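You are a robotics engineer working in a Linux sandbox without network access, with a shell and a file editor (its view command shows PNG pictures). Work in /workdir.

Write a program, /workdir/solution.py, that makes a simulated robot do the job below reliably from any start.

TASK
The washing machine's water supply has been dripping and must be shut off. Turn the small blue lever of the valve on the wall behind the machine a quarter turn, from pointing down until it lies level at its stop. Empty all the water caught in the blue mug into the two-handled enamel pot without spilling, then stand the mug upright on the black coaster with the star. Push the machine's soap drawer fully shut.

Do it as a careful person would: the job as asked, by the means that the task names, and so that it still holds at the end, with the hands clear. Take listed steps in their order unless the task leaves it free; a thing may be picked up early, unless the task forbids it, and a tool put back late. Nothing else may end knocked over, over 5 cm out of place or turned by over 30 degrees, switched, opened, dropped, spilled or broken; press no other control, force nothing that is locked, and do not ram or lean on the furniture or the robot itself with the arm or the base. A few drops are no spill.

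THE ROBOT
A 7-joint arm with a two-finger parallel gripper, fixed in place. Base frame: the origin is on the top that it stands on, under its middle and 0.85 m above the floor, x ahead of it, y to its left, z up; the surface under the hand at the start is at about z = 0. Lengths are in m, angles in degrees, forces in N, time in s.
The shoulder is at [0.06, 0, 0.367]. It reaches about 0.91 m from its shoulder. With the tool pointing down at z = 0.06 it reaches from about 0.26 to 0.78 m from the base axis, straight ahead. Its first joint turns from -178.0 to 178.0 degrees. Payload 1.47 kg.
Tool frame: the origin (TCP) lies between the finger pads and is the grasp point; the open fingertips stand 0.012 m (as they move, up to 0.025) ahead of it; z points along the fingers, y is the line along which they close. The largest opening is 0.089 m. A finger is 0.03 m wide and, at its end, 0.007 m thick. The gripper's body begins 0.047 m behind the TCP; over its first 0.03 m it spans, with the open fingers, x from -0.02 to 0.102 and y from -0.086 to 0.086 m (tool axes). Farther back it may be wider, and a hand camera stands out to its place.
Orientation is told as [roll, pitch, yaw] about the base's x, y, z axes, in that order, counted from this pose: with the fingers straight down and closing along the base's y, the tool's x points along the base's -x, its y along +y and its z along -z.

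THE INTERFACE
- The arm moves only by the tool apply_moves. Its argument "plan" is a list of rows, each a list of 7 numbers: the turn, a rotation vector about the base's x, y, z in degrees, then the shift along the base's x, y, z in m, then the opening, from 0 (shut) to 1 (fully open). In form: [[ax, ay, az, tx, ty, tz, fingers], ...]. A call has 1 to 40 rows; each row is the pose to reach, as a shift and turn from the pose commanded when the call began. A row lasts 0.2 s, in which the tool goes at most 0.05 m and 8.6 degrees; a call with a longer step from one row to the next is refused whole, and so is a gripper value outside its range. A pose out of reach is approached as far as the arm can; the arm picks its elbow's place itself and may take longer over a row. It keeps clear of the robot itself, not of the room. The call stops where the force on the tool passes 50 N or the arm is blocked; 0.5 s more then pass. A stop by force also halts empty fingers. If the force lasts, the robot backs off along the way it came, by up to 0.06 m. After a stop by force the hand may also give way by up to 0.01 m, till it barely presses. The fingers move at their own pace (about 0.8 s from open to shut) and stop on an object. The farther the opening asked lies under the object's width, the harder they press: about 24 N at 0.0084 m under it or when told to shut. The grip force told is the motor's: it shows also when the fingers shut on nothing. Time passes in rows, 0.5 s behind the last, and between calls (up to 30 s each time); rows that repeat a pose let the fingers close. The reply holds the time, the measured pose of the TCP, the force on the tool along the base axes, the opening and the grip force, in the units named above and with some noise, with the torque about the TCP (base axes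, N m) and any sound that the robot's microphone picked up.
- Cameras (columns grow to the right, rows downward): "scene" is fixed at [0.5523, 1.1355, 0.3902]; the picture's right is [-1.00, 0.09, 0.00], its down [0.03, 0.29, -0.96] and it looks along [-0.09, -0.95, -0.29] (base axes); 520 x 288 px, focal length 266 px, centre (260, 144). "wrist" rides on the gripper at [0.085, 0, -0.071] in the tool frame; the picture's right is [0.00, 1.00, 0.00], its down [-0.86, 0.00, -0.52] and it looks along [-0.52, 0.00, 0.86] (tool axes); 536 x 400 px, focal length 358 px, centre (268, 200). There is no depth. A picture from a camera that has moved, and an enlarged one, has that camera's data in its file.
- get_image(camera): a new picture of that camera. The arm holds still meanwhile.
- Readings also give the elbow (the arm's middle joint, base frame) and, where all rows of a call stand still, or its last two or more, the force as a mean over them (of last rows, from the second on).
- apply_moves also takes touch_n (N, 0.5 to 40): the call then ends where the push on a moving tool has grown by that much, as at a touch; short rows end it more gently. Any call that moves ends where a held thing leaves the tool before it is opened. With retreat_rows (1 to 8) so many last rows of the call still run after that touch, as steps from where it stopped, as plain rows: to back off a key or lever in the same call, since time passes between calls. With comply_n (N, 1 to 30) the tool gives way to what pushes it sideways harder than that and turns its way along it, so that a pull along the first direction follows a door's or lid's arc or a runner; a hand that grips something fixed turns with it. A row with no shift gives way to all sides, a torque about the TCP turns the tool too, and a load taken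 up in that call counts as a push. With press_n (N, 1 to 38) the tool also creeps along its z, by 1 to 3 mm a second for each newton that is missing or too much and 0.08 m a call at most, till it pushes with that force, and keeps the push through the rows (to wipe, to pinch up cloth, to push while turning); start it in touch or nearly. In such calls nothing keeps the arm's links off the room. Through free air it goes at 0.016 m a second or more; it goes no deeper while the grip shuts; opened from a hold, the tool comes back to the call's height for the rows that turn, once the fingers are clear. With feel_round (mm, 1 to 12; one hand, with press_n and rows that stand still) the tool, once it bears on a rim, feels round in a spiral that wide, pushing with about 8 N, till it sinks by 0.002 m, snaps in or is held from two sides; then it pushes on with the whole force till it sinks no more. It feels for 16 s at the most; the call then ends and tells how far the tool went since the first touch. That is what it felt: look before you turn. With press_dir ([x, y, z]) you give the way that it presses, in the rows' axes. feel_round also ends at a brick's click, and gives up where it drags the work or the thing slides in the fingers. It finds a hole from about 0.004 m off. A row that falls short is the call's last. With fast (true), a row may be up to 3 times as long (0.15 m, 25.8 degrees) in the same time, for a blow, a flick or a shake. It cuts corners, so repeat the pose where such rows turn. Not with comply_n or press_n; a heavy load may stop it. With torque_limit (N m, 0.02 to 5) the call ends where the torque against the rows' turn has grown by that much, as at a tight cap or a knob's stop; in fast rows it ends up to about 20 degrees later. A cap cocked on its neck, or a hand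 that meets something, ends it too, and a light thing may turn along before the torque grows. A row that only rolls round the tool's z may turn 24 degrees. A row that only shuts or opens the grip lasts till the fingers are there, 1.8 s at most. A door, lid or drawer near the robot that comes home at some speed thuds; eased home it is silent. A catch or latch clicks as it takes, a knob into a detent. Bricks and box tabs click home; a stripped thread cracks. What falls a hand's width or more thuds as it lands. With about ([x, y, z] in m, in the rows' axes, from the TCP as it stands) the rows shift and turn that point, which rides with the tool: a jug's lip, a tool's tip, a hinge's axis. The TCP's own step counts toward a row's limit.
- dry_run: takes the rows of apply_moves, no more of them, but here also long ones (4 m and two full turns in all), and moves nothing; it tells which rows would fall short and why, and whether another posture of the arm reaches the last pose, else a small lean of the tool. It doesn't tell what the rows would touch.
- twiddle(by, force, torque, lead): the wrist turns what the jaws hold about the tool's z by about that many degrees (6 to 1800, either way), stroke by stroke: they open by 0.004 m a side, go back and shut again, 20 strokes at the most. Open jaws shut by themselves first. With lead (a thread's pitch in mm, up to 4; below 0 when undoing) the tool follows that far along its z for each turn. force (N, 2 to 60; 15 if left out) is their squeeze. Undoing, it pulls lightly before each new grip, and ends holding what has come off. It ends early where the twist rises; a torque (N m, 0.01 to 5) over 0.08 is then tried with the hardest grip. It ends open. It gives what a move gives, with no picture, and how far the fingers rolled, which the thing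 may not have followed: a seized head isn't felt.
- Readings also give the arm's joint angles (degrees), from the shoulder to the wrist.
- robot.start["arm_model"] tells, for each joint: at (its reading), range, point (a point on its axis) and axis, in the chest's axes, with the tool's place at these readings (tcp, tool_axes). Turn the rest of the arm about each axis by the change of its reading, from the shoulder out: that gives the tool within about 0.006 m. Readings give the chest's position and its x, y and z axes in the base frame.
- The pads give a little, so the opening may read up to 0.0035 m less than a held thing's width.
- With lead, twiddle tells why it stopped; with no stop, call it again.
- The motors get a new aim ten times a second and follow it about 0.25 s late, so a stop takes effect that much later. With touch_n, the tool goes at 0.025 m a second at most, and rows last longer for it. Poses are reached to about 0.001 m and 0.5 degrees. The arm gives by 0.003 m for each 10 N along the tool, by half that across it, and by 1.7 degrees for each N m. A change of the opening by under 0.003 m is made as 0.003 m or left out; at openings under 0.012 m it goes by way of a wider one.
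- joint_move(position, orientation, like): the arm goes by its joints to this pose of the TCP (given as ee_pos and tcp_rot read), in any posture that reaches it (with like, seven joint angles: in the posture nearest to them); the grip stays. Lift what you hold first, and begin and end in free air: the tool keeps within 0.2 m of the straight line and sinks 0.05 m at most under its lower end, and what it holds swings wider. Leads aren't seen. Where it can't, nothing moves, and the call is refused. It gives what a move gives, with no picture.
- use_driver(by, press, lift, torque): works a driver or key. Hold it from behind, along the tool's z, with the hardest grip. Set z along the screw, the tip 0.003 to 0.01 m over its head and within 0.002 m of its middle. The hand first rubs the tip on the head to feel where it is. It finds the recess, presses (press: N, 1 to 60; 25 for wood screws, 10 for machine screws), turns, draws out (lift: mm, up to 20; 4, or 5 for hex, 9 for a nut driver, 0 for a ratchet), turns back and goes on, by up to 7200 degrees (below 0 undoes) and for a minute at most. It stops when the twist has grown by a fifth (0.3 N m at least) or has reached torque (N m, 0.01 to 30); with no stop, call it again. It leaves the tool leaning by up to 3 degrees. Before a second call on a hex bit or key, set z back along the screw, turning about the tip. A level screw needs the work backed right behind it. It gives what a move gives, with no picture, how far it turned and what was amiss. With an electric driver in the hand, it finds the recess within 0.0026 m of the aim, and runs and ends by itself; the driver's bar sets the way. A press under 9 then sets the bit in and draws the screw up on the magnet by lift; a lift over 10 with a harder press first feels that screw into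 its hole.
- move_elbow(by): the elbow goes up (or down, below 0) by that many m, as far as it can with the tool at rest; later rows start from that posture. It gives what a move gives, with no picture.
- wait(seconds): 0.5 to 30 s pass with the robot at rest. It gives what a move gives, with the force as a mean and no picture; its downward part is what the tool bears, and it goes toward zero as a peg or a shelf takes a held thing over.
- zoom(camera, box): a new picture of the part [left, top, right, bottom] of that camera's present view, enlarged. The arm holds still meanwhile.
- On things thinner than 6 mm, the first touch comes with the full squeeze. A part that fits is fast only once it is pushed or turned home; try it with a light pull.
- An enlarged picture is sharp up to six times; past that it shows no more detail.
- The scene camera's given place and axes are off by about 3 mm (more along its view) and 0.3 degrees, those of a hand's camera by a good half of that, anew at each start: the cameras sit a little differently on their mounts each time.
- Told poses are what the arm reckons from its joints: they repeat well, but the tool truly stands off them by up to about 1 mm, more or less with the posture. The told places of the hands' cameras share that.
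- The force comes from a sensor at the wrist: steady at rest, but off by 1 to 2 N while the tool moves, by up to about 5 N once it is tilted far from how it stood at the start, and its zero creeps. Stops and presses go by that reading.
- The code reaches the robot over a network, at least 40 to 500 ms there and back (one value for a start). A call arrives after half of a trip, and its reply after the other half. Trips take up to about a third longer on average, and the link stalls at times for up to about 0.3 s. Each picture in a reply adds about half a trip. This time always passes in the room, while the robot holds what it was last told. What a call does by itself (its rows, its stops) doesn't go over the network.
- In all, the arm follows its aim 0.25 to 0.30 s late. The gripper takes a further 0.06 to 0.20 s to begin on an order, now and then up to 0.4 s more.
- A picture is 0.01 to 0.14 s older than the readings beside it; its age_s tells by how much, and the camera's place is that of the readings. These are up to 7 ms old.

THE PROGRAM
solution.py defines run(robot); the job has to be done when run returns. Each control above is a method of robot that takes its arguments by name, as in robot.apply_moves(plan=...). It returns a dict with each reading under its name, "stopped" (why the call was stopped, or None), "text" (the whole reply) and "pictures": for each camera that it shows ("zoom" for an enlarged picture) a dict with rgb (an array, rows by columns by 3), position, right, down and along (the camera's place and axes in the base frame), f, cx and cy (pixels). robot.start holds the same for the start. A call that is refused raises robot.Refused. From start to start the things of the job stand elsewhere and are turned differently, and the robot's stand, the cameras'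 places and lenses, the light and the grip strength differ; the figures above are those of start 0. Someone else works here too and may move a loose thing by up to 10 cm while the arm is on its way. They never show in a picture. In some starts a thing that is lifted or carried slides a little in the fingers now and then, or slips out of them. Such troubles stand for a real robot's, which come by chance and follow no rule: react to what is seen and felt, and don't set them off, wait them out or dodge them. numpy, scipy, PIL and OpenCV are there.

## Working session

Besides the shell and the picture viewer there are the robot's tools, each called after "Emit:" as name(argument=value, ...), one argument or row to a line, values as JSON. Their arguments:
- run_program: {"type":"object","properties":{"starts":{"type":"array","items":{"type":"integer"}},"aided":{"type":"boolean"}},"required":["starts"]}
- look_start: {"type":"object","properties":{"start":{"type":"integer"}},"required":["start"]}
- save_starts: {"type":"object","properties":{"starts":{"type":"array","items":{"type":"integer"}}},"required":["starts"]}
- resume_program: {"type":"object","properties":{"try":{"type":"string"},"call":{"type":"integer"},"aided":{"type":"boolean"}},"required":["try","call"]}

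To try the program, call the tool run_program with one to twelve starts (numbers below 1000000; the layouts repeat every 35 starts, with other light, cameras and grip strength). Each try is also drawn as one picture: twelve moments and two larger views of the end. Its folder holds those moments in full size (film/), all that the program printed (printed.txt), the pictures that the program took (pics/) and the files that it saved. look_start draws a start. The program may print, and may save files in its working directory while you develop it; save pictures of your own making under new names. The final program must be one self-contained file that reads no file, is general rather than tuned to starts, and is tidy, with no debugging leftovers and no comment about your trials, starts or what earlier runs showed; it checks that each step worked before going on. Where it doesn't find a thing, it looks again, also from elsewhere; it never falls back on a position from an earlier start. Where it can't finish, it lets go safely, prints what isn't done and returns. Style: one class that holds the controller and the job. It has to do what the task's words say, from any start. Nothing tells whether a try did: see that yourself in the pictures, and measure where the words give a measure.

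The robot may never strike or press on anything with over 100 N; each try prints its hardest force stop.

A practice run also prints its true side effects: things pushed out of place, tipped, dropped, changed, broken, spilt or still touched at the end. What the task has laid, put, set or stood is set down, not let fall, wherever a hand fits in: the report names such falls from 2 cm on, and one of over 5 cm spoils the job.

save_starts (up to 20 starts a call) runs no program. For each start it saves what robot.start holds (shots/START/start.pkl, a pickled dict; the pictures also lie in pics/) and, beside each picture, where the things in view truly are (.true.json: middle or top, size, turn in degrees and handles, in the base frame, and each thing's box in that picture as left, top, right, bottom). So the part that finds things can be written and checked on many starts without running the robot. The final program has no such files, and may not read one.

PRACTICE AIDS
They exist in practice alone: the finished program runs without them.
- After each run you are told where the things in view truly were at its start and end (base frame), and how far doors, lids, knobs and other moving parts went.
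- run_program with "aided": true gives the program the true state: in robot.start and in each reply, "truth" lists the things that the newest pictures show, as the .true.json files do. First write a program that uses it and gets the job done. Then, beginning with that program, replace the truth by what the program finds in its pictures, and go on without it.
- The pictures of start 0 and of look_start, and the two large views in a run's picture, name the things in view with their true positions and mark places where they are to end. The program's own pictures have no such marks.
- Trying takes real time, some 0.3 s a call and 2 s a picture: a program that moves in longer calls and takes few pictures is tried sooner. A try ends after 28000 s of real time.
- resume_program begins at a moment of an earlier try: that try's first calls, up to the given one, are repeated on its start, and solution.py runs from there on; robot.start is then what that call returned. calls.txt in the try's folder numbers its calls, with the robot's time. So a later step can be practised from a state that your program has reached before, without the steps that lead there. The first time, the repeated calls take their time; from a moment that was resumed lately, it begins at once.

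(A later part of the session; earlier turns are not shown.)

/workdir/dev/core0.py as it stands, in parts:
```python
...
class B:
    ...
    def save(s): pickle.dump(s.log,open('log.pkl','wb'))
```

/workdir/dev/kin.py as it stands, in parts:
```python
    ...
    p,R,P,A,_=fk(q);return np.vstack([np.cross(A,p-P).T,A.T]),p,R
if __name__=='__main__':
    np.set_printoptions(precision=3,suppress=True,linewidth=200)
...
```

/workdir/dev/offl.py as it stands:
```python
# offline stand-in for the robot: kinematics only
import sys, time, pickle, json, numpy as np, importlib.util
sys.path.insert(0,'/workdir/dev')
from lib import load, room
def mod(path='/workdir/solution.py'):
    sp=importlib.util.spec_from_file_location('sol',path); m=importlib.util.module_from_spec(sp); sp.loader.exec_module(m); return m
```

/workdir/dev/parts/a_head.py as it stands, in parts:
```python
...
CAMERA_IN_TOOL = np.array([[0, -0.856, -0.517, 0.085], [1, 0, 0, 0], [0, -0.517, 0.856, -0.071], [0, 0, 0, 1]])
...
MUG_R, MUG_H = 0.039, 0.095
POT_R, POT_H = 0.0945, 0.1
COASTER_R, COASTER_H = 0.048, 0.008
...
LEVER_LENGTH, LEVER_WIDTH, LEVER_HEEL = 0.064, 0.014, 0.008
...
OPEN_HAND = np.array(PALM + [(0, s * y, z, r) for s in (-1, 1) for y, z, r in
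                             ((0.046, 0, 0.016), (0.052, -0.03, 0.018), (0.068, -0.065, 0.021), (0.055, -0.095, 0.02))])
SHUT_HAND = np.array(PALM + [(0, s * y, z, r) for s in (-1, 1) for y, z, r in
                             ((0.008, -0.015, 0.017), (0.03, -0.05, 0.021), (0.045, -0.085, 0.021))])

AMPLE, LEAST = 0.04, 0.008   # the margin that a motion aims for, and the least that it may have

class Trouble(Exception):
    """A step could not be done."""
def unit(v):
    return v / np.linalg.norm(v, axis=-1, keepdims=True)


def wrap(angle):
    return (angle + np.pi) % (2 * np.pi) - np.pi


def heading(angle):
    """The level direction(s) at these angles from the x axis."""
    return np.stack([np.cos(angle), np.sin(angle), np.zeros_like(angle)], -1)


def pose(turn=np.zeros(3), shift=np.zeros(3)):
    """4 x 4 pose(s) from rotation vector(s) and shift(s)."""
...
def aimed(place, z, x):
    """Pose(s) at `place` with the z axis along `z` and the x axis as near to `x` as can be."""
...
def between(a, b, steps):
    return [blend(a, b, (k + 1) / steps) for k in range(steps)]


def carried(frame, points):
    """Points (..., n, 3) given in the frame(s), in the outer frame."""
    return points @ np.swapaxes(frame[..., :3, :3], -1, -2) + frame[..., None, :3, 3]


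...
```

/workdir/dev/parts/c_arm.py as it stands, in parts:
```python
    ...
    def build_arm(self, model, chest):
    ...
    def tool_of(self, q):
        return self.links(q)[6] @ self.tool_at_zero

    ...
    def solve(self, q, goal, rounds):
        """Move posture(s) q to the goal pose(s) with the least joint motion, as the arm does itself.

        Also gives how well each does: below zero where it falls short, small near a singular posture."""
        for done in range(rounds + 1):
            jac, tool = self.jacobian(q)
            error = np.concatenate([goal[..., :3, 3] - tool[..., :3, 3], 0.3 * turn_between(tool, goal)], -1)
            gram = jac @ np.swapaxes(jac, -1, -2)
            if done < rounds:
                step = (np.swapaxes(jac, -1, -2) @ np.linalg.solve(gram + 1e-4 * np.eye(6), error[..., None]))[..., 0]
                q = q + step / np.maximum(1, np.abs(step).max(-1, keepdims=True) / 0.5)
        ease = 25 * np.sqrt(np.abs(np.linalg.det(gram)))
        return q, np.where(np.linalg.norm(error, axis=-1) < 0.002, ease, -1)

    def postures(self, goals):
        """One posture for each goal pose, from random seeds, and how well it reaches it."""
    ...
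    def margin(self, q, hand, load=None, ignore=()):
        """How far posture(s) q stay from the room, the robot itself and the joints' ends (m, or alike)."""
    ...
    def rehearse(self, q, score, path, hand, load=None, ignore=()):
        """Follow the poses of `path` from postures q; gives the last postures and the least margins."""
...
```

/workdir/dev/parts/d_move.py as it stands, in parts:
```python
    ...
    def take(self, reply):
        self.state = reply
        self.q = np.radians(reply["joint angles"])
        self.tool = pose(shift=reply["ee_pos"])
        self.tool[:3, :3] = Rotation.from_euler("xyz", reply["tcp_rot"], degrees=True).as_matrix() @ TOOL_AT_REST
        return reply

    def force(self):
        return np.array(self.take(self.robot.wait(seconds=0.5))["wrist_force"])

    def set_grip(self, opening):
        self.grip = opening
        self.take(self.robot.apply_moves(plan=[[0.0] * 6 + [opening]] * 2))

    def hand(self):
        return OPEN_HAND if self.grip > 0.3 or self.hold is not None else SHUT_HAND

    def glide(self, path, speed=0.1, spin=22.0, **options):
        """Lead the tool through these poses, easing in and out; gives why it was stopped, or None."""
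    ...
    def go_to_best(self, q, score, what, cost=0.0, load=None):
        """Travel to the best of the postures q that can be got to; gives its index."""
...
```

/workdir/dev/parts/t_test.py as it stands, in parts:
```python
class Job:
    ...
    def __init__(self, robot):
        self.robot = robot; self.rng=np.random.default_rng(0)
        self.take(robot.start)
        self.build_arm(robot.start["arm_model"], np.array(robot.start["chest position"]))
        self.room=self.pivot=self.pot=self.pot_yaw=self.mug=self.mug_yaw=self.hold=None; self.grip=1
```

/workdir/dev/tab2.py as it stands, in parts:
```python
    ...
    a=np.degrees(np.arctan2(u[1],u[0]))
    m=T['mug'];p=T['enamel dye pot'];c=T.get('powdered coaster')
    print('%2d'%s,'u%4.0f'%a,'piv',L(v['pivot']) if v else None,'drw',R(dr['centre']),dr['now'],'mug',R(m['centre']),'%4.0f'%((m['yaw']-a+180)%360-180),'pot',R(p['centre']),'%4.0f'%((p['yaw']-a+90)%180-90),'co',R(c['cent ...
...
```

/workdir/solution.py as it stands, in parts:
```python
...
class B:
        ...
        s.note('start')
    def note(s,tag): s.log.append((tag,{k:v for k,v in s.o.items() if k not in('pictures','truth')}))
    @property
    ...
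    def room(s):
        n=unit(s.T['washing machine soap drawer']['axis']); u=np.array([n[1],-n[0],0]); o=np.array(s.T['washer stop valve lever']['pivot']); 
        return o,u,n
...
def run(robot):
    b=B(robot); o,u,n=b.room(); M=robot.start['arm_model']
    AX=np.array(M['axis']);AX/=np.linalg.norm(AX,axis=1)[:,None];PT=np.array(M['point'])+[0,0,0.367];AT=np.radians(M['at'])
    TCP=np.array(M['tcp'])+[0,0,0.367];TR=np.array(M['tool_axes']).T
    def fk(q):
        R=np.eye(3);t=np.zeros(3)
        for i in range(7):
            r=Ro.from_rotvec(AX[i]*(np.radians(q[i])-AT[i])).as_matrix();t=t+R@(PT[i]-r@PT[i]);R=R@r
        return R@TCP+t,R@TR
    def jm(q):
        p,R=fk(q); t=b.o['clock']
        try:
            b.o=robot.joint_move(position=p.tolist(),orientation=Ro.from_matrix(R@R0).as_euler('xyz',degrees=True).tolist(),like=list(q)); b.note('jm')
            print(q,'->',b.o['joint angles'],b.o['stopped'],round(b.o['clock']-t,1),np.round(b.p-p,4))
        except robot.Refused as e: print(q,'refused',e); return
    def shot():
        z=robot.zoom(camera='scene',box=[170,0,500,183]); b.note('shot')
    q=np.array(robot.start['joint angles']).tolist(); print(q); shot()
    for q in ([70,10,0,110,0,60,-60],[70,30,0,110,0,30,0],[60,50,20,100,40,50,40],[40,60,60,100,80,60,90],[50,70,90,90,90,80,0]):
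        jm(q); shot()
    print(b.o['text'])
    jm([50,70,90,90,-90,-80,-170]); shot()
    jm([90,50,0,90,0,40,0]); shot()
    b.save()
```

```bash
cd /workdir/dev/parts; sed -i 's/ease = 25 \* np.sqrt/ease = 60 * np.sqrt/' c_arm.py
cat > b_init.py <<'E'
class LaundryJob:
    """The controller and the job."""

    def __init__(self, robot):
        self.robot = robot
        self.rng = np.random.default_rng(0)
        self.take(robot.start)
        self.build_arm(robot.start["arm_model"], np.array(robot.start["chest position"]))
        self.grip = 1.0
        self.room = None                      # the pose of the washing machine's top
        self.pivot = None                     # the middle of the lever's face, on its axis
        self.pot = self.pot_yaw = None
        self.mug = self.mug_yaw = None        # where the mug stands, while it stands
        self.coaster = None
        self.hold = None                      # the tool's pose in the mug's frame, while the mug is held
        self.handle = 0.0                     # the handle's angle in that frame
        self.truth = {}; self.shots = []; self.note_truth(robot.start)  #DEV

    def log(self, *a):  #DEV
        with open("dev.txt", "a") as f: print("%5.0f" % self.state.get("clock", 0), *a, file=f)  #DEV

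    def note_truth(self, reply, tag=None):  #DEV
        import pickle  #DEV
        seen = set()  #DEV
        for t in reply.get("truth", []):  #DEV
            name = t["name"]  #DEV
            if name == "powdered coaster" and (name in seen or (name in self.truth and np.linalg.norm(np.subtract(t["centre"], self.truth[name]["centre"])) > 0.11)): continue  #DEV
            self.truth[name] = t; seen.add(name)  #DEV
        for cam, p in reply.get("pictures", {}).items():  #DEV
            self.shots.append(dict(tag=tag or "start", cam=cam, truth=dict(self.truth), tool=self.tool.copy(), hold=getattr(self, "hold", None), pic={k: v for k, v in p.items() if k != "rgb"}))  #DEV
        pickle.dump(self.shots, open("shots.pkl", "wb"))  #DEV

E
cat > e_truth.py <<'E'
    # ------------------------------------------------------------------ seeing (true state)

    def picture(self, camera="wrist", tag=None):
        reply = self.robot.get_image(camera=camera)
        self.note_truth(reply, tag)  #DEV
        return reply["pictures"][camera]

    def know(self):
        T = self.truth
        n = unit(np.array(T["washing machine soap drawer"]["axis"])); u = np.cross(n, Z)
        p = np.array(T["washer stop valve lever"]["pivot"])
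        self.room = aimed(p * [1, 1, 0] - 0.13 * u + 0.245 * n, Z, u)
        self.pivot = p + 0.004 * n
        self.pot = np.array(T["enamel dye pot"]["centre"]) * [1, 1, 0]; self.pot_yaw = np.radians(T["enamel dye pot"]["yaw"])
        if self.hold is None:
            self.mug = np.array(T["mug"]["centre"]) - 0.048 * Z; self.mug_yaw = np.radians(T["mug"]["yaw"])
        if "powdered coaster" in T: self.coaster = np.array(T["powdered coaster"]["centre"]) * [1, 1, 0]

    def look_at(self, target, side, distance, what, spread=0.15, count=500):
        """Bring the hand's camera to about `distance` from the target, toward `side` of it."""
        away = unit(unit(side) + spread * self.rng.uniform(-1, 1, (count, 3)))
        places = target + away * distance * self.rng.uniform(0.92, 1.1, (count, 1))
        goals = aimed(places, -away, self.rng.normal(size=(count, 3))) @ pose(X * np.radians(-4)) @ np.linalg.inv(CAMERA_IN_TOOL)
        q, ease = self.postures(goals)
        self.go_to_best(q, np.minimum(np.minimum(ease, AMPLE), self.margin(q, self.hand())), "see " + what)
        return self.picture(tag=what)

E
cat > f_job.py <<'E'
    # ------------------------------------------------------------------ the valve

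    def lever_pose(self, angle, lean, back=0.0):
        """The shut hand with its fingers' edge against the lever at this angle (0 down, 90 degrees level)."""
        along, out = self.room[:3, 0], self.room[:3, 1]
        arm, ahead = np.sin(angle) * along - np.cos(angle) * Z, np.cos(angle) * along + np.sin(angle) * Z
        fingers = np.sin(lean)[..., None] * arm - np.cos(lean)[..., None] * out
        tip = self.pivot + 0.044 * arm - (LEVER_WIDTH / 2 + 0.015) * ahead - 0.014 * out
        return aimed(tip - (0.025 + back) * fingers, fingers, ahead)

    def shut_valve(self):
        out = self.room[:3, 1]
        self.look_at(self.pivot - 0.025 * Z, out - 0.6 * self.room[:3, 0] + 0.3 * Z, 0.24, "valve1")
        self.set_grip(0.0)
        lean = np.radians(self.rng.uniform(0, 25, 600))
        first = np.radians(-9)
        ready = self.lever_pose(first, lean, 0.07)
        q, ease = self.postures(ready)
        score = np.minimum(ease, self.margin(q, SHUT_HAND))
        arc = [self.lever_pose(a, lean) for a in np.linspace(first, np.radians(105), 14)]
        _, score = self.rehearse(q, score, between(ready, arc[0], 2) + arc + [self.lever_pose(np.radians(85), lean, 0.07)],
                                 SHUT_HAND[:6], ignore=("valve", "hose"))
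        lean = lean[self.go_to_best(q, score, "the valve")]
        self.picture(tag="valve2")
        self.log("f0", self.force())
        self.log(self.glide([self.lever_pose(first, lean)], speed=0.04, touch_n=8), self.force())
        self.picture(tag="valve3")
        last = first
        for a in np.radians([0, 5, 10, 30, 50, 70, 85, 90, 93, 96, 99, 102]):
            s = self.glide([self.lever_pose(b, lean) for b in np.linspace(last, a, 5)[1:]], speed=0.02, spin=15)
            last = a; snd = self.state.get("sound"); f = self.force()
            self.log("lever", np.degrees(a).round(), s, snd, (f @ self.tool[:3, :3]).round(1), self.state["wrist_torque"], ((self.tool - self.lever_pose(a, lean))[:3, 3] @ self.tool[:3, :3]).round(4))
            if s or (a > 1.5 and np.linalg.norm(f) > 25): break
        self.glide([self.lever_pose(np.radians(82), lean), self.lever_pose(np.radians(82), lean, 0.07)], speed=0.04)
        self.picture(tag="valve4")

    # ------------------------------------------------------------------ the mug

    @staticmethod
    def grasp(pitch):
        """The tool's pose in the mug's frame, the fingers pointing along x and down by `pitch`."""
        fingers = np.cos(pitch)[..., None] * X - np.sin(pitch)[..., None] * Z
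        return aimed((MUG_H - 0.024) * Z - 0.004 * fingers, fingers, Z)

    @staticmethod
    def mug_spheres(hold, handle):
        """The held mug as spheres in the tool frame."""
        ring = 0.029 * heading(np.arange(6) * np.pi / 3)
        body = np.concatenate([ring + 0.01 * Z, ring + (MUG_H - 0.01) * Z, [MUG_H / 2 * Z]])
        ear = 0.052 * heading(handle)[..., None, :] + 0.053 * Z
        points = np.concatenate([np.broadcast_to(body, ear.shape[:-2] + body.shape), ear], -2)
        radii = np.broadcast_to(np.array([0.014] * 12 + [0.042, 0.03])[:, None], points.shape[:-1] + (1,))
        return np.concatenate([carried(np.linalg.inv(hold), points), radii], -1)

    def carry_path(self, start, yaw, place, height, steps=5):
        """Upright mug frames from `start` to over `place`, turned by `yaw` on the way, round the robot's foot."""
        a = start[..., :3, 3]
        bow = 0.25 * self.rng.uniform(0, 1, yaw.shape + (1,)) ** 3 * unit((a + place) * [1, 1, 0])
        path = []
        for part in np.linspace(0, 1, 2 * steps + 1):
            frame = pose(Z * (yaw * part)[..., None]) @ start
            frame[..., :3, 3] = (a + (place - a) * part + bow * np.sin(np.pi * part)) * [1, 1, 0] + height * Z
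            path.append(frame)
        return path

    def pour_path(self, hold, handle, side, yaw, swing, tilts):
        """Mug frames that tip it over the point of its rim at the angle `side`, with that point over the pot.

        The mug's frame is turned by `yaw` while upright and by `swing` more when it is tipped fully."""
        lip = MUG_R * heading(side) + MUG_H * Z
        parts = np.concatenate([np.broadcast_to(OPEN_HAND, side.shape + OPEN_HAND.shape), self.mug_spheres(hold, handle)], -2)
        points = carried(hold, parts[..., :3]) - lip[..., None, :]
        path = []
        for tilt in tilts:
            turned = yaw + swing * tilt / FULL_TILT
            frame = pose(Z * turned[..., None]) @ pose(heading(side + np.pi / 2) * tilt)
            lowest = (carried(frame, points)[..., 2] - parts[..., 3]).min(-1)
            over = self.pot - 0.015 * heading(turned + side) + (POT_H + 0.022 - lowest)[..., None] * Z
            frame[..., :3, 3] = over - carried(frame, lip[..., None, :])[..., 0, :]
            path.append(frame)
        return path

    def branch(self, score, count):
        """Indices of `count` plans to go on from, the better ones more often."""
        good = np.flatnonzero(score > LEAST)
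        if not len(good):
            return None
        weight = np.minimum(score[good], 0.03) ** 3
        return self.rng.choice(good, count, p=weight / weight.sum())

    def try_pours(self, q, score, frame, hold, handle):
        """Rehearse one random way of carrying the mug to the pot and tipping it for each posture."""
        count = len(q)
        side = np.radians(self.rng.uniform(25, 60, count)) * self.rng.choice([-1, 1], count)
        start = np.arctan2(frame[..., 1, 0], frame[..., 0, 0])
        yaw = np.arctan2(self.pot[1], self.pot[0]) + self.rng.normal(0, 0.8, count)
        turn, swing = wrap(yaw - start), -side * self.rng.uniform(-0.5, 2.2, count)
        pour = self.pour_path(hold, handle, side, start + turn, swing, np.linspace(0, FULL_TILT, 13))
        carry = self.carry_path(frame, turn, pour[0][..., :3, 3], CARRY_HEIGHT)
        load = self.mug_spheres(hold, handle)
        score = np.where(np.abs(wrap(side - handle)) > np.radians(35), score, -1)
        q, score = self.rehearse(q, score, [f @ hold for f in between(frame, carry[0], 2) + carry + pour[:1]], OPEN_HAND, load)
        _, score = self.rehearse(q, score, [f @ hold for f in pour], OPEN_HAND, load, ignore=("pot",))
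        return q, score, dict(side=side, yaw=start + turn, swing=swing, carry=np.stack(carry, 1), frame=pour[0])

    def try_places(self, q, score, frame, hold, handle):
        """Rehearse one random way of carrying the mug to the coaster and standing it there for each posture."""
        start = np.arctan2(frame[..., 1, 0], frame[..., 0, 0])
        turn = wrap(np.arctan2(self.coaster[1], self.coaster[0]) + self.rng.normal(0, 0.9, len(q)) - start)
        carry = self.carry_path(frame, turn, self.coaster, CARRY_HEIGHT)
        down = carry[-1].copy()
        down[..., :3, 3] = self.coaster + COASTER_H * Z
        before = pose(shift=0.03 * Z - STAND_OFF * down[..., :3, 0] * self.rng.choice([0, 0.4, 1], (len(q), 1))) @ down
        carry = self.carry_path(frame, turn, before[..., :3, 3], CARRY_HEIGHT)
        way = between(frame, carry[0], 1) + carry + between(carry[-1], before, 2) + between(before, pose(shift=0.012 * Z) @ down, 2)
        q, score = self.rehearse(q, score, [f @ hold for f in way + [down]], OPEN_HAND, self.mug_spheres(hold, handle))
        _, score = self.rehearse(q, score, between(down @ hold, down @ hold @ pose(shift=-STAND_OFF * Z), 2), OPEN_HAND)
        return score, np.stack(way, 1)

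    def plan_grasp(self, count=2500):
        """Choose the hold and the posture from which the mug can be lifted, emptied and stood on the coaster."""
        pitch = np.radians(self.rng.uniform(20, 60, count))
        yaw = self.rng.uniform(-np.pi, np.pi, count)
        handle = wrap(self.mug_yaw - yaw)
        hold, frame = self.grasp(pitch), pose(Z * yaw[:, None], self.mug)
        ready = frame @ hold @ pose(shift=-STAND_OFF * Z)
        first, ease = self.postures(ready)
        fits = (np.abs(handle) < np.radians(52)) | ((np.abs(handle) > np.radians(135)) & (pitch > np.radians(42)))
        score = np.where(fits, np.minimum(ease, self.margin(first, OPEN_HAND) + 0.01), -1)
        q, score = self.rehearse(first, score, between(ready, frame @ hold, 2), OPEN_HAND, ignore=("mug",))
        self.log("grasps", (score > LEAST).sum(), score.max().round(3))
        standing, self.mug = self.mug, None
        i = self.branch(score, count)
        if i is not None:
            q, score, pours = self.try_pours(q[i], score[i], frame[i], hold[i], handle[i])
            self.log("pours", (score > LEAST).sum(), score.max().round(3))
            j = self.branch(score, count // 2)
            i = None if j is None else i[j]
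        if i is not None:
            score, _ = self.try_places(q[j], score[j], pours["frame"][j], hold[i], handle[i])
            self.log("places", (score > LEAST).sum(), score.max().round(3))
        self.mug = standing
        if i is None:
            raise Trouble("no hold of the mug lets the arm empty it")
        best = i[self.go_to_best(first[i], score, "the mug", cost=0.01 * pitch[i])]
        self.log("pitch", np.degrees(pitch[best]).round(), "handle", np.degrees(handle[best]).round())
        return hold[best], yaw[best]

    def lift_mug(self):
        self.set_grip(1.0)
        self.look_at(self.room[:3, 3], Z + 0.4 * self.room[:3, 1], 0.52, "top2"); self.know()
        self.look_at(self.mug + MUG_H * Z, Z, 0.24, "mug1", spread=0.3); self.know()
        hold, yaw = self.plan_grasp()
        self.picture(tag="mug2"); self.know()
        frame = pose(Z * yaw, self.mug)
        self.log("f", self.force())
        self.log("approach", self.glide([frame @ hold], speed=0.04, touch_n=5), self.force())
        self.picture(tag="mug3")
        self.set_grip(0.7)
        self.log("gripped", self.state["opening"], self.state["finger_force"], self.force())
        self.hold, self.handle, self.mug = hold, wrap(self.mug_yaw - yaw), None
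        self.log("lift", self.glide([pose(shift=0.02 * Z) @ self.tool], speed=0.04), self.force(), self.state["wrist_torque"])
        self.picture(tag="held1")

    def held_frame(self):
        return self.tool @ np.linalg.inv(self.hold)

    def many(self, count):
        return (np.tile(self.q, (count, 1)), np.full(count, AMPLE), np.tile(self.held_frame(), (count, 1, 1)),
                np.tile(self.hold, (count, 1, 1)), np.full(count, self.handle))

    def empty_mug(self):
        q, score, frame, hold, handle = self.many(1200)
        q, score, pours = self.try_pours(q, score, frame, hold, handle)
        j = self.branch(score, 1200)
        after, _ = self.try_places(q[j], score[j], pours["frame"][j], hold[j], handle[j])
        best = j[np.argmax(after + score[j])]
        plan = {k: v[best] for k, v in pours.items()}
        self.log("pour plan", score[best].round(3), after.max().round(3), np.degrees([plan["side"], plan["yaw"], plan["swing"]]).round(), np.degrees(q[best]).round())
        self.log("carry", self.glide([f @ self.hold for f in [*plan["carry"], plan["frame"]]]), np.degrees(self.q).round(), self.force())
        self.picture(tag="held2"); self.picture("scene", tag="held2")
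        tilts = np.radians(np.arange(0, 116, 5))
        path = [f @ self.hold for f in self.pour_path(self.hold, np.array(self.handle), plan["side"], plan["yaw"], plan["swing"], tilts)]
        for k in range(0, 23, 2):
            s = self.glide(path[k + 1:k + 3], spin=10)
            snd = self.state.get("sound")
            self.log("tilt", np.degrees(tilts[min(k + 2, 23)]).round(), s, snd, self.force(), self.state["wrist_torque"], self.state["opening"])
            if k in (6, 12, 16, 22): self.picture(tag="pour"); self.picture("scene", tag="pour")
        self.robot.wait(seconds=2)
        self.log("back", self.glide(path[::-1], spin=30), np.degrees(self.q).round(), self.force())
        self.picture(tag="held3")

    def stand_mug(self):
        self.know()
        score, ways = self.try_places(*self.many(1000))
        best = np.argmax(score)
        self.log("place plan", score[best].round(3))
        self.log("carry", self.glide([f @ self.hold for f in ways[best][:-4]]), np.degrees(self.q).round())
        self.picture(tag="held4")
        self.log("carry", self.glide([f @ self.hold for f in ways[best][-5:]]), np.degrees(self.q).round(), self.force())
        self.picture(tag="held5")
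        self.log("down", self.glide([pose(shift=-0.02 * Z) @ self.tool], speed=0.01, touch_n=4), self.held_frame()[:3, 3].round(4), self.force())
        self.set_grip(1.0); self.hold = None
        self.glide([self.tool @ pose(shift=-STAND_OFF * Z)], speed=0.05)
        self.picture(tag="stood"); self.know()

    # ------------------------------------------------------------------ the drawer

    def shut_drawer(self):
        along, out = self.room[:3, 0], self.room[:3, 1]
        face = self.pivot * [1, 1, 0] + 0.055 * along + 0.632 * out - 0.055 * Z
        self.look_at(face - 0.04 * out + 0.03 * Z, Z + 0.1 * out - 0.3 * along, 0.33, "drawer1")
        self.set_grip(0.0)
        count = 2000
        fingers = unit(-Z - self.rng.uniform(0.3, 1.3, (count, 1)) * out + self.rng.uniform(0, 1.3, (count, 1)) * along)
        tips = face + self.rng.uniform(-0.05, 0.02, (count, 1)) * along
        touch = aimed(tips - 0.02 * fingers + 0.01 * out, fingers, out + 0.3 * self.rng.normal(size=(count, 3)))
        start = pose(shift=0.035 * out) @ touch
        ready = pose(shift=0.08 * Z) @ start
        q, ease = self.postures(ready)
        score = np.minimum(ease, self.margin(q, SHUT_HAND))
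        _, score = self.rehearse(q, score, between(ready, start, 2) + between(start, pose(shift=-0.105 * out) @ touch, 4), SHUT_HAND[:6], ignore=("drawer",))
        i = self.go_to_best(q, score, "the drawer", cost=0.02 * fingers @ out)
        self.log("fingers", (fingers[i] @ self.room[:3, :3]).round(2))
        self.log("down", self.glide([start[i]], touch_n=6), self.force())
        self.picture(tag="drawer2")
        for d in (0.01, 0, -0.01, -0.03, -0.06, -0.08, -0.09, -0.095, -0.1, -0.103, -0.106, -0.109, -0.112, -0.115):
            s = self.glide([pose(shift=d * out) @ touch[i]], speed=0.025); snd = self.state.get("sound"); f = self.force()
            self.log("push", d, s, snd, (f @ self.room[:3, :3]).round(1), ((self.tool - touch[i])[:3, 3] @ out).round(4))
            if s or f @ out > 35: break
        self.glide([pose(shift=0.04 * out) @ self.tool, pose(shift=0.04 * out + 0.08 * Z) @ self.tool])
        self.set_grip(1.0)
        self.look_at(face - 0.09 * out + 0.03 * Z, Z + 0.3 * out - 0.3 * along, 0.33, "drawer3")

    def run(self):
        self.know()
        self.look_at(self.room[:3, 3], Z + 0.4 * self.room[:3, 1], 0.52, "top1"); self.know()
        self.shut_valve()
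        self.lift_mug()
        self.empty_mug()
        self.stand_mug()
        self.shut_drawer()


def run(robot):
    LaundryJob(robot).run()
E
python3 - <<'E'
s=open('a_head.py').read()
s=s.replace("AMPLE, LEAST =","FULL_TILT = np.radians(115)\nCARRY_HEIGHT = POT_H + 0.03   # of the mug's foot\nSTAND_OFF = 0.08             # how far from the mug the hand begins and ends a grasp\nAMPLE, LEAST =")
open('a_head.py','w').write(s)
E
cat > /workdir/dev/mk.sh <<'E'
#!/bin/bash
cd /workdir/dev/parts; cat a_head.py b_init.py c_arm.py d_move.py ${1:-e_truth.py} ${2:-f_job.py} > /workdir/solution.py
E
chmod +x /workdir/dev/mk.sh; /workdir/dev/mk.sh
cat > /workdir/dev/fake.py <<'E'
# kinematic stand-in for the robot, to try the planning offline
from offl import *
import os
from scipy.spatial.transform import Rotation
class Fake:
    class Refused(Exception): pass
    def __init__(s,m,st):
        d,T=load(st); s.m=m; s.T=T; s.start=dict(d,truth=list(T.values())); s.state={k:v for k,v in s.start.items() if k!='pictures'}
        s.q=np.radians(d['joint angles']); s.worst=1
    def reply(s):
        t=s.j.tool_of(s.q)
        return dict(s.state,**{'joint angles':np.degrees(s.q).tolist(),'ee_pos':t[:3,3].tolist(),'tcp_rot':Rotation.from_matrix(t[:3,:3]@s.m.TOOL_AT_REST).as_euler('xyz',degrees=True).tolist(),'stopped':None})
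    def apply_moves(s,plan,**k):
        t=s.j.tool_of(s.q); last=np.zeros(6); assert len(plan)<=40
        for r in plan:
            r=np.array(r); assert np.linalg.norm(r[3:6]-last[3:])<0.05 and np.linalg.norm(r[:3]-last[:3])<8.6; last=r[:6]
            g=s.m.pose(np.radians(r[:3]))@t; g[:3,3]=t[:3,3]+r[3:6]; s.q,e=s.j.solve(s.q,g,4)
        return s.reply()
    def joint_move(s,position,orientation,like): s.q=np.radians(like); return s.reply()
    def wait(s,seconds): return s.reply()
    def get_image(s,camera): return dict(pictures={camera:{}},truth=[])
if __name__=='__main__':
    m=mod(); os.makedirs('/tmp/f',exist_ok=True); os.chdir('/tmp/f')
    for st in map(int,sys.argv[1:]):
        f=Fake(m,st); j=m.LaundryJob(f); f.j=j; L=[]
        j.log=lambda *a: L.append(' '.join(map(str,a))) if a[0] in('at','grasps','pours','places','pitch','pour plan','place plan') else None
        t=time.time()
        if 'powdered coaster' not in f.T: print(st,'no coaster'); continue
        orig=j.know
        try: j.run(); r='ok'
        except Exception as e: r=repr(e)
        import re
        print(st,r,'%.0fs'%(time.time()-t),' | '.join(re.sub(r'\[.*?\]|at |see |margin |the ','',l).strip() for l in L if not (l.startswith('at see') and '0.040' in l)),flush=True)
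E
cd /workdir/dev; OMP_NUM_THREADS=1 python3 fake.py 0 1 2 3
```

```text
0 ok 5s valve 0.040 of 155 | grasps 204 0.04 | pours 6 0.022 | places 371 0.022 | mug 0.022 of 371 | pitch 43.0 handle -135.0 | pour plan 0.022 0.022 | place plan 0.026 | drawer 0.040 of 532
1 ok 4s valve 0.040 of 53 | grasps 369 0.04 | pours 35 0.022 | places 422 0.022 | mug 0.022 of 422 | pitch 27.0 handle -41.0 | pour plan 0.022 0.022 | place plan 0.026 | drawer 0.040 of 777
2 TypeError("'NoneType' object is not subscriptable") 3s valve 0.040 of 173 | grasps 344 0.04 | pours 1 0.022 | places 184 0.019 | mug 0.019 of 184 | pitch 42.0 handle -3.0
3 ok 5s valve 0.040 of 172 | grasps 202 0.04 | pours 9 0.022 | places 119 0.022 | mug 0.022 of 119 | pitch 43.0 handle 16.0 | pour plan 0.014 0.014 | place plan 0.026 | drawer 0.040 of 368/workdir/solution.py:349: UserWarning: Gimbal lock detected. Setting third angle to zero since it is not possible to uniquely determine all angles.
  stopped = self.take(self.robot.apply_moves(plan=np.array(rows).tolist(), **options))["stopped"]
/workdir/solution.py:324: UserWarning: Gimbal lock detected. Setting third angle to zero since it is not possible to uniquely determine all angles.
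  return np.array(self.take(self.robot.wait(seconds=0.5))["wrist_force"])
```

```bash
cd /workdir/dev/parts; sed -i 's/turn, swing = wrap(yaw - start), -side \* self.rng.uniform(-0.5, 2.2, count)/turn, swing = wrap(yaw - start), np.sign(side) * self.rng.uniform(0, 2.8, count)/' f_job.py; ../mk.sh; cd ..; (OMP_NUM_THREADS=1 python3 -W ignore fake.py $(seq 0 2 34) > /tmp/a.txt &  OMP_NUM_THREADS=1 python3 -W ignore fake.py $(seq 1 2 34) > /tmp/b.txt; wait); sort -n /tmp/a.txt /tmp/b.txt | cut -c1-230
```

```text
0 ok 4s valve 0.040 of 155 | grasps 204 0.04 | pours 126 0.022 | places 447 0.022 | mug 0.022 of 447 | pitch 43.0 handle -135.0 | pour plan 0.022 0.022 | place plan 0.026 | drawer1 0.039 of 167 | drawer 0.040 of 389
1 ok 3s valve 0.040 of 53 | grasps 369 0.04 | pours 177 0.022 | places 326 0.022 | mug 0.022 of 326 | pitch 20.0 handle -51.0 | pour plan 0.022 0.022 | place plan 0.026 | drawer 0.040 of 879
2 ok 4s valve 0.040 of 173 | grasps 344 0.04 | pours 8 0.022 | places 99 0.019 | mug 0.019 of 99 | pitch 24.0 handle 13.0 | pour plan 0.022 0.019 | place plan 0.019 | drawer 0.040 of 707
3 ok 4s valve 0.040 of 172 | grasps 202 0.04 | pours 32 0.022 | places 152 0.022 | mug 0.022 of 152 | pitch 43.0 handle 16.0 | pour plan 0.022 0.022 | place plan 0.026 | drawer 0.040 of 372
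4 ok 4s valve 0.040 of 151 | grasps 437 0.04 | pours 70 0.022 | places 84 0.019 | mug 0.019 of 84 | pitch 22.0 handle -7.0 | pour plan 0.022 0.019 | place plan 0.019 | drawer 0.040 of 943
5 ok 3s valve 0.040 of 148 | grasps 144 0.04 | pours 53 0.022 | places 339 0.022 | mug 0.022 of 339 | pitch 35.0 handle -51.0 | pour plan 0.022 0.022 | place plan 0.026 | drawer 0.040 of 410
6 ok 4s valve 0.040 of 117 | grasps 277 0.04 | pours 296 0.022 | places 580 0.022 | mug 0.022 of 580 | pitch 22.0 handle -48.0 | pour plan 0.022 0.022 | place plan 0.026 | drawer 0.040 of 945
7 ok 4s valve 0.040 of 127 | grasps 214 0.04 | pours 78 0.022 | places 283 0.022 | mug 0.022 of 283 | pitch 35.0 handle 7.0 | pour plan 0.022 0.022 | place plan 0.026 | drawer 0.040 of 390
8 ok 4s valve 0.040 of 129 | grasps 154 0.036 | pours 91 0.022 | places 227 0.022 | mug 0.022 of 227 | pitch 43.0 handle 18.0 | pour plan 0.022 0.022 | place plan 0.026 | drawer 0.040 of 563
9 ok 4s valve 0.040 of 157 | grasps 182 0.04 | pours 103 0.022 | places 231 0.022 | mug 0.022 of 231 | pitch 42.0 handle -142.0 | pour plan 0.022 0.022 | place plan 0.026 | drawer 0.040 of 323
10 ok 4s valve 0.040 of 141 | grasps 55 0.024 | pours 83 0.016 | places 446 0.016 | mug 0.011 of 446 | pitch 41.0 handle 35.0 | pour plan 0.022 0.022 | place plan 0.026 | drawer 0.040 of 601
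11 ok 4s valve 0.040 of 114 | grasps 374 0.04 | pours 130 0.021 | places 92 0.021 | mug 0.021 of 92 | pitch 26.0 handle -48.0 | pour plan 0.022 0.022 | place plan 0.024 | drawer 0.040 of 891
12 Trouble('the arm finds no clear way to the mug') 2s valve 0.040 of 198 | grasps 367 0.04 | pours 246 0.022 | places 0 -0.0
13 ok 5s valve 0.040 of 139 | grasps 246 0.04 | pours 223 0.022 | places 343 0.022 | mug 0.022 of 343 | pitch 44.0 handle 145.0 | pour plan 0.022 0.022 | place plan 0.025 | drawer 0.040 of 317
14 ok 5s valve 0.040 of 165 | grasps 219 0.04 | pours 347 0.022 | places 477 0.022 | mug 0.022 of 477 | pitch 42.0 handle -175.0 | pour plan 0.022 0.022 | place plan 0.026 | drawer 0.040 of 719
15 ok 4s valve 0.040 of 194 | grasps 191 0.037 | pours 56 0.022 | places 301 0.022 | mug 0.020 of 301 | pitch 33.0 handle 12.0 | pour plan 0.022 0.022 | place plan 0.026 | drawer 0.040 of 214
16 ok 4s valve 0.040 of 148 | grasps 89 0.04 | pours 42 0.022 | places 79 0.021 | mug 0.021 of 79 | pitch 45.0 handle -135.0 | pour plan 0.022 0.021 | place plan 0.021 | drawer 0.040 of 668
17 ok 4s valve 0.040 of 191 | grasps 172 0.04 | pours 79 0.022 | places 401 0.022 | mug 0.022 of 401 | pitch 43.0 handle -141.0 | pour plan 0.022 0.022 | place plan 0.015 | drawer 0.040 of 565
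18 ok 4s valve 0.040 of 148 | grasps 112 0.026 | pours 207 0.022 | places 20 0.019 | mug 0.019 of 20 | pitch 44.0 handle 150.0 | pour plan 0.022 0.019 | place plan 0.019 | drawer 0.040 of 804
19 ok 4s valve 0.040 of 196 | grasps 138 0.033 | pours 150 0.022 | places 439 0.022 | mug 0.022 of 439 | pitch 56.0 handle -45.0 | pour plan 0.022 0.022 | place plan 0.022 | drawer 0.020 of 130
20 ok 4s valve 0.040 of 169 | grasps 302 0.04 | pours 25 0.022 | places 359 0.022 | mug 0.022 of 359 | pitch 41.0 handle -29.0 | pour plan 0.022 0.022 | place plan 0.026 | drawer 0.040 of 1112
21 ok 4s valve 0.040 of 198 | grasps 305 0.04 | pours 115 0.022 | places 414 0.022 | mug 0.022 of 414 | pitch 23.0 handle -50.0 | pour plan 0.022 0.022 | place plan 0.026 | drawer 0.040 of 279
22 ok 4s valve 0.040 of 110 | grasps 228 0.04 | pours 91 0.022 | places 162 0.022 | mug 0.022 of 162 | pitch 23.0 handle 36.0 | pour plan 0.022 0.022 | place plan 0.026 | drawer 0.040 of 605
23 ok 4s valve 0.040 of 53 | grasps 273 0.04 | pours 207 0.022 | places 631 0.022 | mug 0.022 of 631 | pitch 22.0 handle -51.0 | pour plan 0.022 0.022 | place plan 0.026 | drawer 0.040 of 766
24 ok 4s valve 0.040 of 190 | grasps 270 0.04 | pours 82 0.022 | places 580 0.019 | mug 0.019 of 580 | pitch 22.0 handle 3.0 | pour plan 0.022 0.019 | place plan 0.019 | drawer 0.040 of 649
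25 ok 5s valve 0.040 of 245 | grasps 290 0.04 | pours 319 0.022 | places 591 0.022 | mug 0.022 of 591 | pitch 48.0 handle 172.0 | pour plan 0.022 0.022 | place plan 0.024 | drawer 0.040 of 668
26 ok 6s valve 0.040 of 242 | grasps 194 0.04 | pours 291 0.022 | places 369 0.022 | mug 0.022 of 369 | pitch 43.0 handle 174.0 | pour plan 0.022 0.022 | place plan 0.026 | drawer 0.040 of 331
27 ok 5s valve 0.040 of 246 | grasps 234 0.04 | pours 128 0.022 | places 323 0.019 | mug 0.019 of 323 | pitch 49.0 handle -163.0 | pour plan 0.022 0.019 | place plan 0.019 | drawer 0.040 of 631
28 ok 4s valve 0.040 of 51 | grasps 255 0.04 | pours 64 0.022 | places 425 0.022 | mug 0.022 of 425 | pitch 46.0 handle 156.0 | pour plan 0.022 0.022 | place plan 0.026 | drawer 0.040 of 840
29 ok 5s valve 0.040 of 70 | grasps 168 0.04 | pours 307 0.022 | places 140 0.022 | mug 0.022 of 140 | pitch 43.0 handle -157.0 | pour plan 0.022 0.022 | place plan 0.023 | drawer 0.040 of 927
30 ok 5s valve 0.040 of 153 | grasps 121 0.04 | pours 214 0.022 | places 402 0.019 | mug 0.019 of 402 | pitch 42.0 handle 145.0 | pour plan 0.022 0.019 | place plan 0.019 | drawer 0.040 of 407
31 ok 4s valve 0.040 of 106 | grasps 355 0.04 | pours 60 0.022 | places 395 0.022 | mug 0.021 of 395 | pitch 22.0 handle 28.0 | pour plan 0.022 0.022 | place plan 0.026 | drawer 0.040 of 628
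32 Trouble('no hold of the mug lets the arm empty it') 1s valve 0.040 of 167 | grasps 133 0.037 | pours 0 -0.012
33 Trouble('no hold of the mug lets the arm empty it') 1s valve 0.040 of 147 | grasps 87 0.04 | pours 0 -0.001
34 ok 5s valve 0.040 of 235 | grasps 147 0.04 | pours 39 0.022 | places 299 0.022 | mug 0.022 of 299 | pitch 43.0 handle -158.0 | pour plan 0.022 0.022 | place plan 0.015 | drawer 0.040 of 554
```

Emit:
run_program(
  starts=[1],
  aided=true,
)

```text
start 1: the program ran to its end; ended at 266 s after 152 calls; force stops 0; side effects: none; picture: runs/008_start1/film.png
truly, at the start (base frame, m): washer stop valve lever middle [0.58, -0.441, 0.226], turned to 0.0 degrees (shut 0.0, open 90.0); mug middle [0.305, 0.021, 0.048], turned -169.0 degrees; enamel dye pot middle [0.575, -0.038, 0.05], turned -167.0 degrees; powdered coaster middle [0.481, -0.371, 0.004], turned 25.0 degrees; washing machine soap drawer middle [0.636, 0.103, -0.08], slid to 0.1 (shut 0.0, open 0.2); laundry detergent middle [0.36, -0.38, 0.692], turned -180.0 degrees
truly, at the end (base frame, m): washer stop valve lever middle [0.604, -0.441, 0.25], turned to 90.0 degrees (shut 0.0, open 90.0); mug middle [0.481, -0.44, 0.051], turned -131.0 degrees; enamel dye pot middle [0.575, -0.038, 0.05], turned -167.0 degrees; powdered coaster middle [0.48, -0.371, 0.004], turned 26.0 degrees; washing machine soap drawer middle [0.636, 0.003, -0.08], slid to 0.0 (shut 0.0, open 0.2); washing machine program dial middle [0.455, 0.094, -0.073], turned to -0.0 degrees (shut 0.0, open 315.0)
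truly, parts that move: washer stop valve lever turns from 0 (shut) to 90 (open) degrees: 0 at the start, 0 to 90 on the way, 90 at the end; washing machine soap drawer slides from 0 (shut) to 200 (open) mm: 100 at the start, -0 to 100 on the way, 0 at the end; washing machine program dial turns from 0 (shut) to 315 (open) degrees: -0 at the start, -0 to -0 on the way, -0 at the end; tumble dryer water tank slides from 0 (shut) to 200 (open) mm: 0 at the start, 0 to 0 on the way, 0 at the end; washing machine power button slides from 0 (shut) to 2 (open) mm: -0 at the start, -0 to -0 on the way, -0 at the end; washing machine door turns from 0 (shut) to 130 (open) degrees: 0 at the start, 0 to 0 on the way, 0 at the end
```

```bash
cd /workdir; cat runs/008_start1/dev.txt
```

```text
    2 at see top1 margin 0.040 of 223 [-96. -75.  69. 111.  30.  98. 116.]
    6 at see valve1 margin 0.040 of 157 [-119.  -80.   94.  130.   58.   23.  140.]
   12 at the valve margin 0.040 of 55 [-140.  -78.  111.  112.  -48.   31.   40.]
   14 f0 [-1.   0.6 -0.8]
   19 None [-0.8  0.2 -0.9]
   23 lever 0.0 None None [-4.8 -0.6 -1.2] [-0.22, 0.1, 0.25] [-0.0022 -0.0002  0.0006]
   27 lever 5.0 None None [-7.7 -0.2 -1.7] [-0.24, 0.09, 0.21] [-0.0023 -0.0003  0.0006]
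   30 lever 10.0 None None [-8.3  1.1 -0.1] [-0.17, 0.09, 0.21] [-0.001  -0.0006  0.0008]
   34 lever 30.0 None None [-7.1  3.1  0.6] [-0.23, 0.06, 0.2] [-0.0006 -0.0008  0.0009]
   39 lever 50.0 None None [-5.3  4.8  1.6] [-0.17, 0.06, 0.16] [-0.001  -0.0009  0.0006]
   43 lever 70.0 None None [-7.7  2.7  1.7] [-0.12, 0.04, 0.13] [-0.0007 -0.0014 -0.0009]
   47 lever 85.0 None None [-8.5  3.   1.2] [-0.13, 0.04, 0.23] [-0.0012 -0.0015 -0.0009]
   50 lever 90.0 None None [-9.5  2.1  2.5] [-0.06, 0.09, 0.3] [-0.0023 -0.0011 -0.0011]
   54 lever 93.0 None None [-9.8 -0.4  3.1] [0.01, 0.18, 0.3] [-0.0047 -0.0005 -0.001 ]
   57 lever 96.0 None None [-15.9  -0.    1.7] [0.02, 0.17, 0.3] [-0.0071  0.0001 -0.0012]
   61 lever 99.0 None None [-17.2  -3.6   2.3] [0.04, 0.25, 0.28] [-0.0094  0.0013 -0.0012]
   65 lever 102.0 stopped in row 8: the arm was blocked (hand on something outside); the commanded pose is now the measured one None [-2.6  1.9 -0.5] [-0.25, 0.1, 0.29] [-0.012   0.0024 -0.0013]
   75 at see top2 margin 0.040 of 217 [-104.  -41.  100.  102.   -3.   87.  118.]
   77 at see mug1 margin 0.040 of 131 [-102.  -27.  102.  126.   18.   84.  126.]
   77 grasps 378 0.04
   77 pours 191 0.022
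   77 places 366 0.022
   80 at the mug margin 0.022 of 366 [-98. -63. 128. 110.  14.  89. 137.]
   80 pitch 24.0 handle -45.0
   82 f [-0.6 -0.7 -0.5]
   88 approach None [-0.5 -0.3 -0.6]
   91 gripped 0.0784 21.8 [ 1.3 -0.1  2.2]
   94 lift None [-0.8 -0.8 -4.6] [-0.13, 0.02, 0.09]
   94 pour plan 0.022 0.022 [ 25. -36.  75.] [-83. -84.  98. 158. -32. -28. 119.]
  105 carry None [-83. -83.  98. 158. -31. -28. 118.] [-0.3  0.8 -4.3]
  110 tilt 10.0 None None [-0.4  1.2 -4.4] [-0.12, 0.02, 0.0] 0.0784
  114 tilt 20.0 None None [-0.3  1.  -4.3] [-0.1, 0.0, 0.01] 0.0784
  119 tilt 30.0 None None [-0.4  0.8 -4.4] [-0.1, -0.07, 0.02] 0.0784
  123 tilt 40.0 None None [-0.3  0.7 -4.3] [-0.06, -0.05, 0.01] 0.0784
  128 tilt 50.0 None None [-0.5  0.7 -4.3] [-0.07, -0.09, 0.02] 0.0784
  132 tilt 60.0 None None [-0.3  0.5 -4. ] [0.0, -0.06, 0.04] 0.0773
  136 tilt 70.0 None None [-0.5  0.5 -3.8] [0.0, -0.09, 0.05] 0.0773
  141 tilt 80.0 None None [-0.3  0.  -4.2] [0.03, -0.04, 0.06] 0.0773
  145 tilt 90.0 None None [-0.4  0.1 -3.5] [0.02, -0.05, 0.07] 0.0773
  150 tilt 100.0 None None [-0.3  0.5 -3.4] [-0.05, -0.02, 0.09] 0.0773
  155 tilt 110.0 None None [-0.5  0.4 -3.5] [-0.06, -0.01, 0.12] 0.0773
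  158 tilt 115.0 None None [-0.4  0.7 -3.4] [-0.08, 0.03, 0.13] 0.0773
  169 back None [-83. -81.  99. 158. -26. -27. 113.] [-0.2  1.2 -3.6]
  169 place plan 0.026
  174 carry None [-120.  -71.  102.  146.  -23.   -5.  109.]
  180 carry None [-140.  -90.  113.  130.  -15.  -15.  114.] [-0.8  0.7 -3.9]
  184 down stopped in row 8: the force on the tool changed by as much as was asked; the commanded pose now lies on the row's line, as far along as the tool got [ 0.4807 -0.3709  0.0137] [-0.7  0.5 -3.7]
  192 hop off None [-115.  -53.  106.  139.  -14.  -11.  107.] [-115.  -53.  105.  138.  -22.  -11.  114.]
  193 hop off None [-110.  -52.  104.  135.  -15.   -7.  104.] [-110.  -52.  102.  134.  -28.   -8.  115.]
  198 at see drawer1 margin 0.040 of 286 [-86. -38. 114. 137. -24.   8. 108.]
  204 at the drawer margin 0.040 of 906 [-108.  -69.  144.   88.  -27.   51.   40.]
  204 fingers [ 0.47 -0.7  -0.54]
  210 down None [-1.   0.7 -0.7]
  214 push 0.01 None None [-0.5  1.2 -0.5] 0.0103
  218 push 0 None None [-0.9  1.  -0.4] 0.0002
  221 push -0.01 None None [ 0.2  2.7 -0.6] -0.0103
  225 push -0.03 None None [-0.4  2.3 -0.7] -0.0294
  229 push -0.06 None None [ 0.   2.1 -0.8] -0.0605
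  233 push -0.08 None None [ 0.3  2.4 -0.8] -0.0798
  236 push -0.09 None None [-1.2  2.7 -0.7] -0.0902
  239 push -0.095 None None [ 0.5  3.  -0.4] -0.0946
  243 push -0.1 None None [-1.1  1.5 -0.2] -0.1012
  246 push -0.103 None None [-1.3  2.4 -0.2] -0.1022
  249 push -0.106 None None [-1.   1.8 -0.3] -0.1061
  252 push -0.109 None None [ 0.   4.1 -0.2] -0.107
  255 push -0.112 None None [-1.2  7.6  2.4] -0.1079
  259 push -0.115 None None [-2.7 14.   3.4] -0.1079
  265 at see drawer3 margin 0.040 of 285 [-82. -53. 115. 129.  -3.  16.  68.]
```

```bash
cd /workdir; cat > dev/shots.py <<'E'
import pickle,sys,glob,json,numpy as np
from PIL import Image, ImageDraw
def shots(run):
    run=glob.glob(f'/workdir/runs/{run}*')[0] if not run.startswith('/') else run
    S=pickle.load(open(run+'/shots.pkl','rb')); fs=sorted(glob.glob(run+'/pics/*.png'))
    out=[]
    for s,f in zip(S,fs):
        assert s['cam'] in f,(s['cam'],f)
        s['file']=f; out.append(s)
    return out
def rgb(s):
    s['pic']['rgb']=np.array(Image.open(s['file']).convert('RGB')); return s['pic']
if __name__=='__main__':
    S=shots(sys.argv[1]); cols=int(sys.argv[2]); w=int(sys.argv[3]); tags=sys.argv[4:]
    S=[(i,s) for i,s in enumerate(S) if not tags or any(s['tag'].startswith(t) or t==str(i) for t in tags)]
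    h=w*400//536; W=Image.new('RGB',(w*cols,h*((len(S)+cols-1)//cols)))
    for k,(i,s) in enumerate(S):
        im=Image.open(s['file']).convert('RGB'); im=im.resize((w,im.height*w//im.width),Image.LANCZOS)
        ImageDraw.Draw(im).text((3,3),f"{i} {s['tag']}",fill=(255,0,0)); W.paste(im,((k%cols)*w,(k//cols)*h))
    W.save('/workdir/dev/m.png')
E
python3 dev/shots.py 008 6 330
```

```text
(no output)
```

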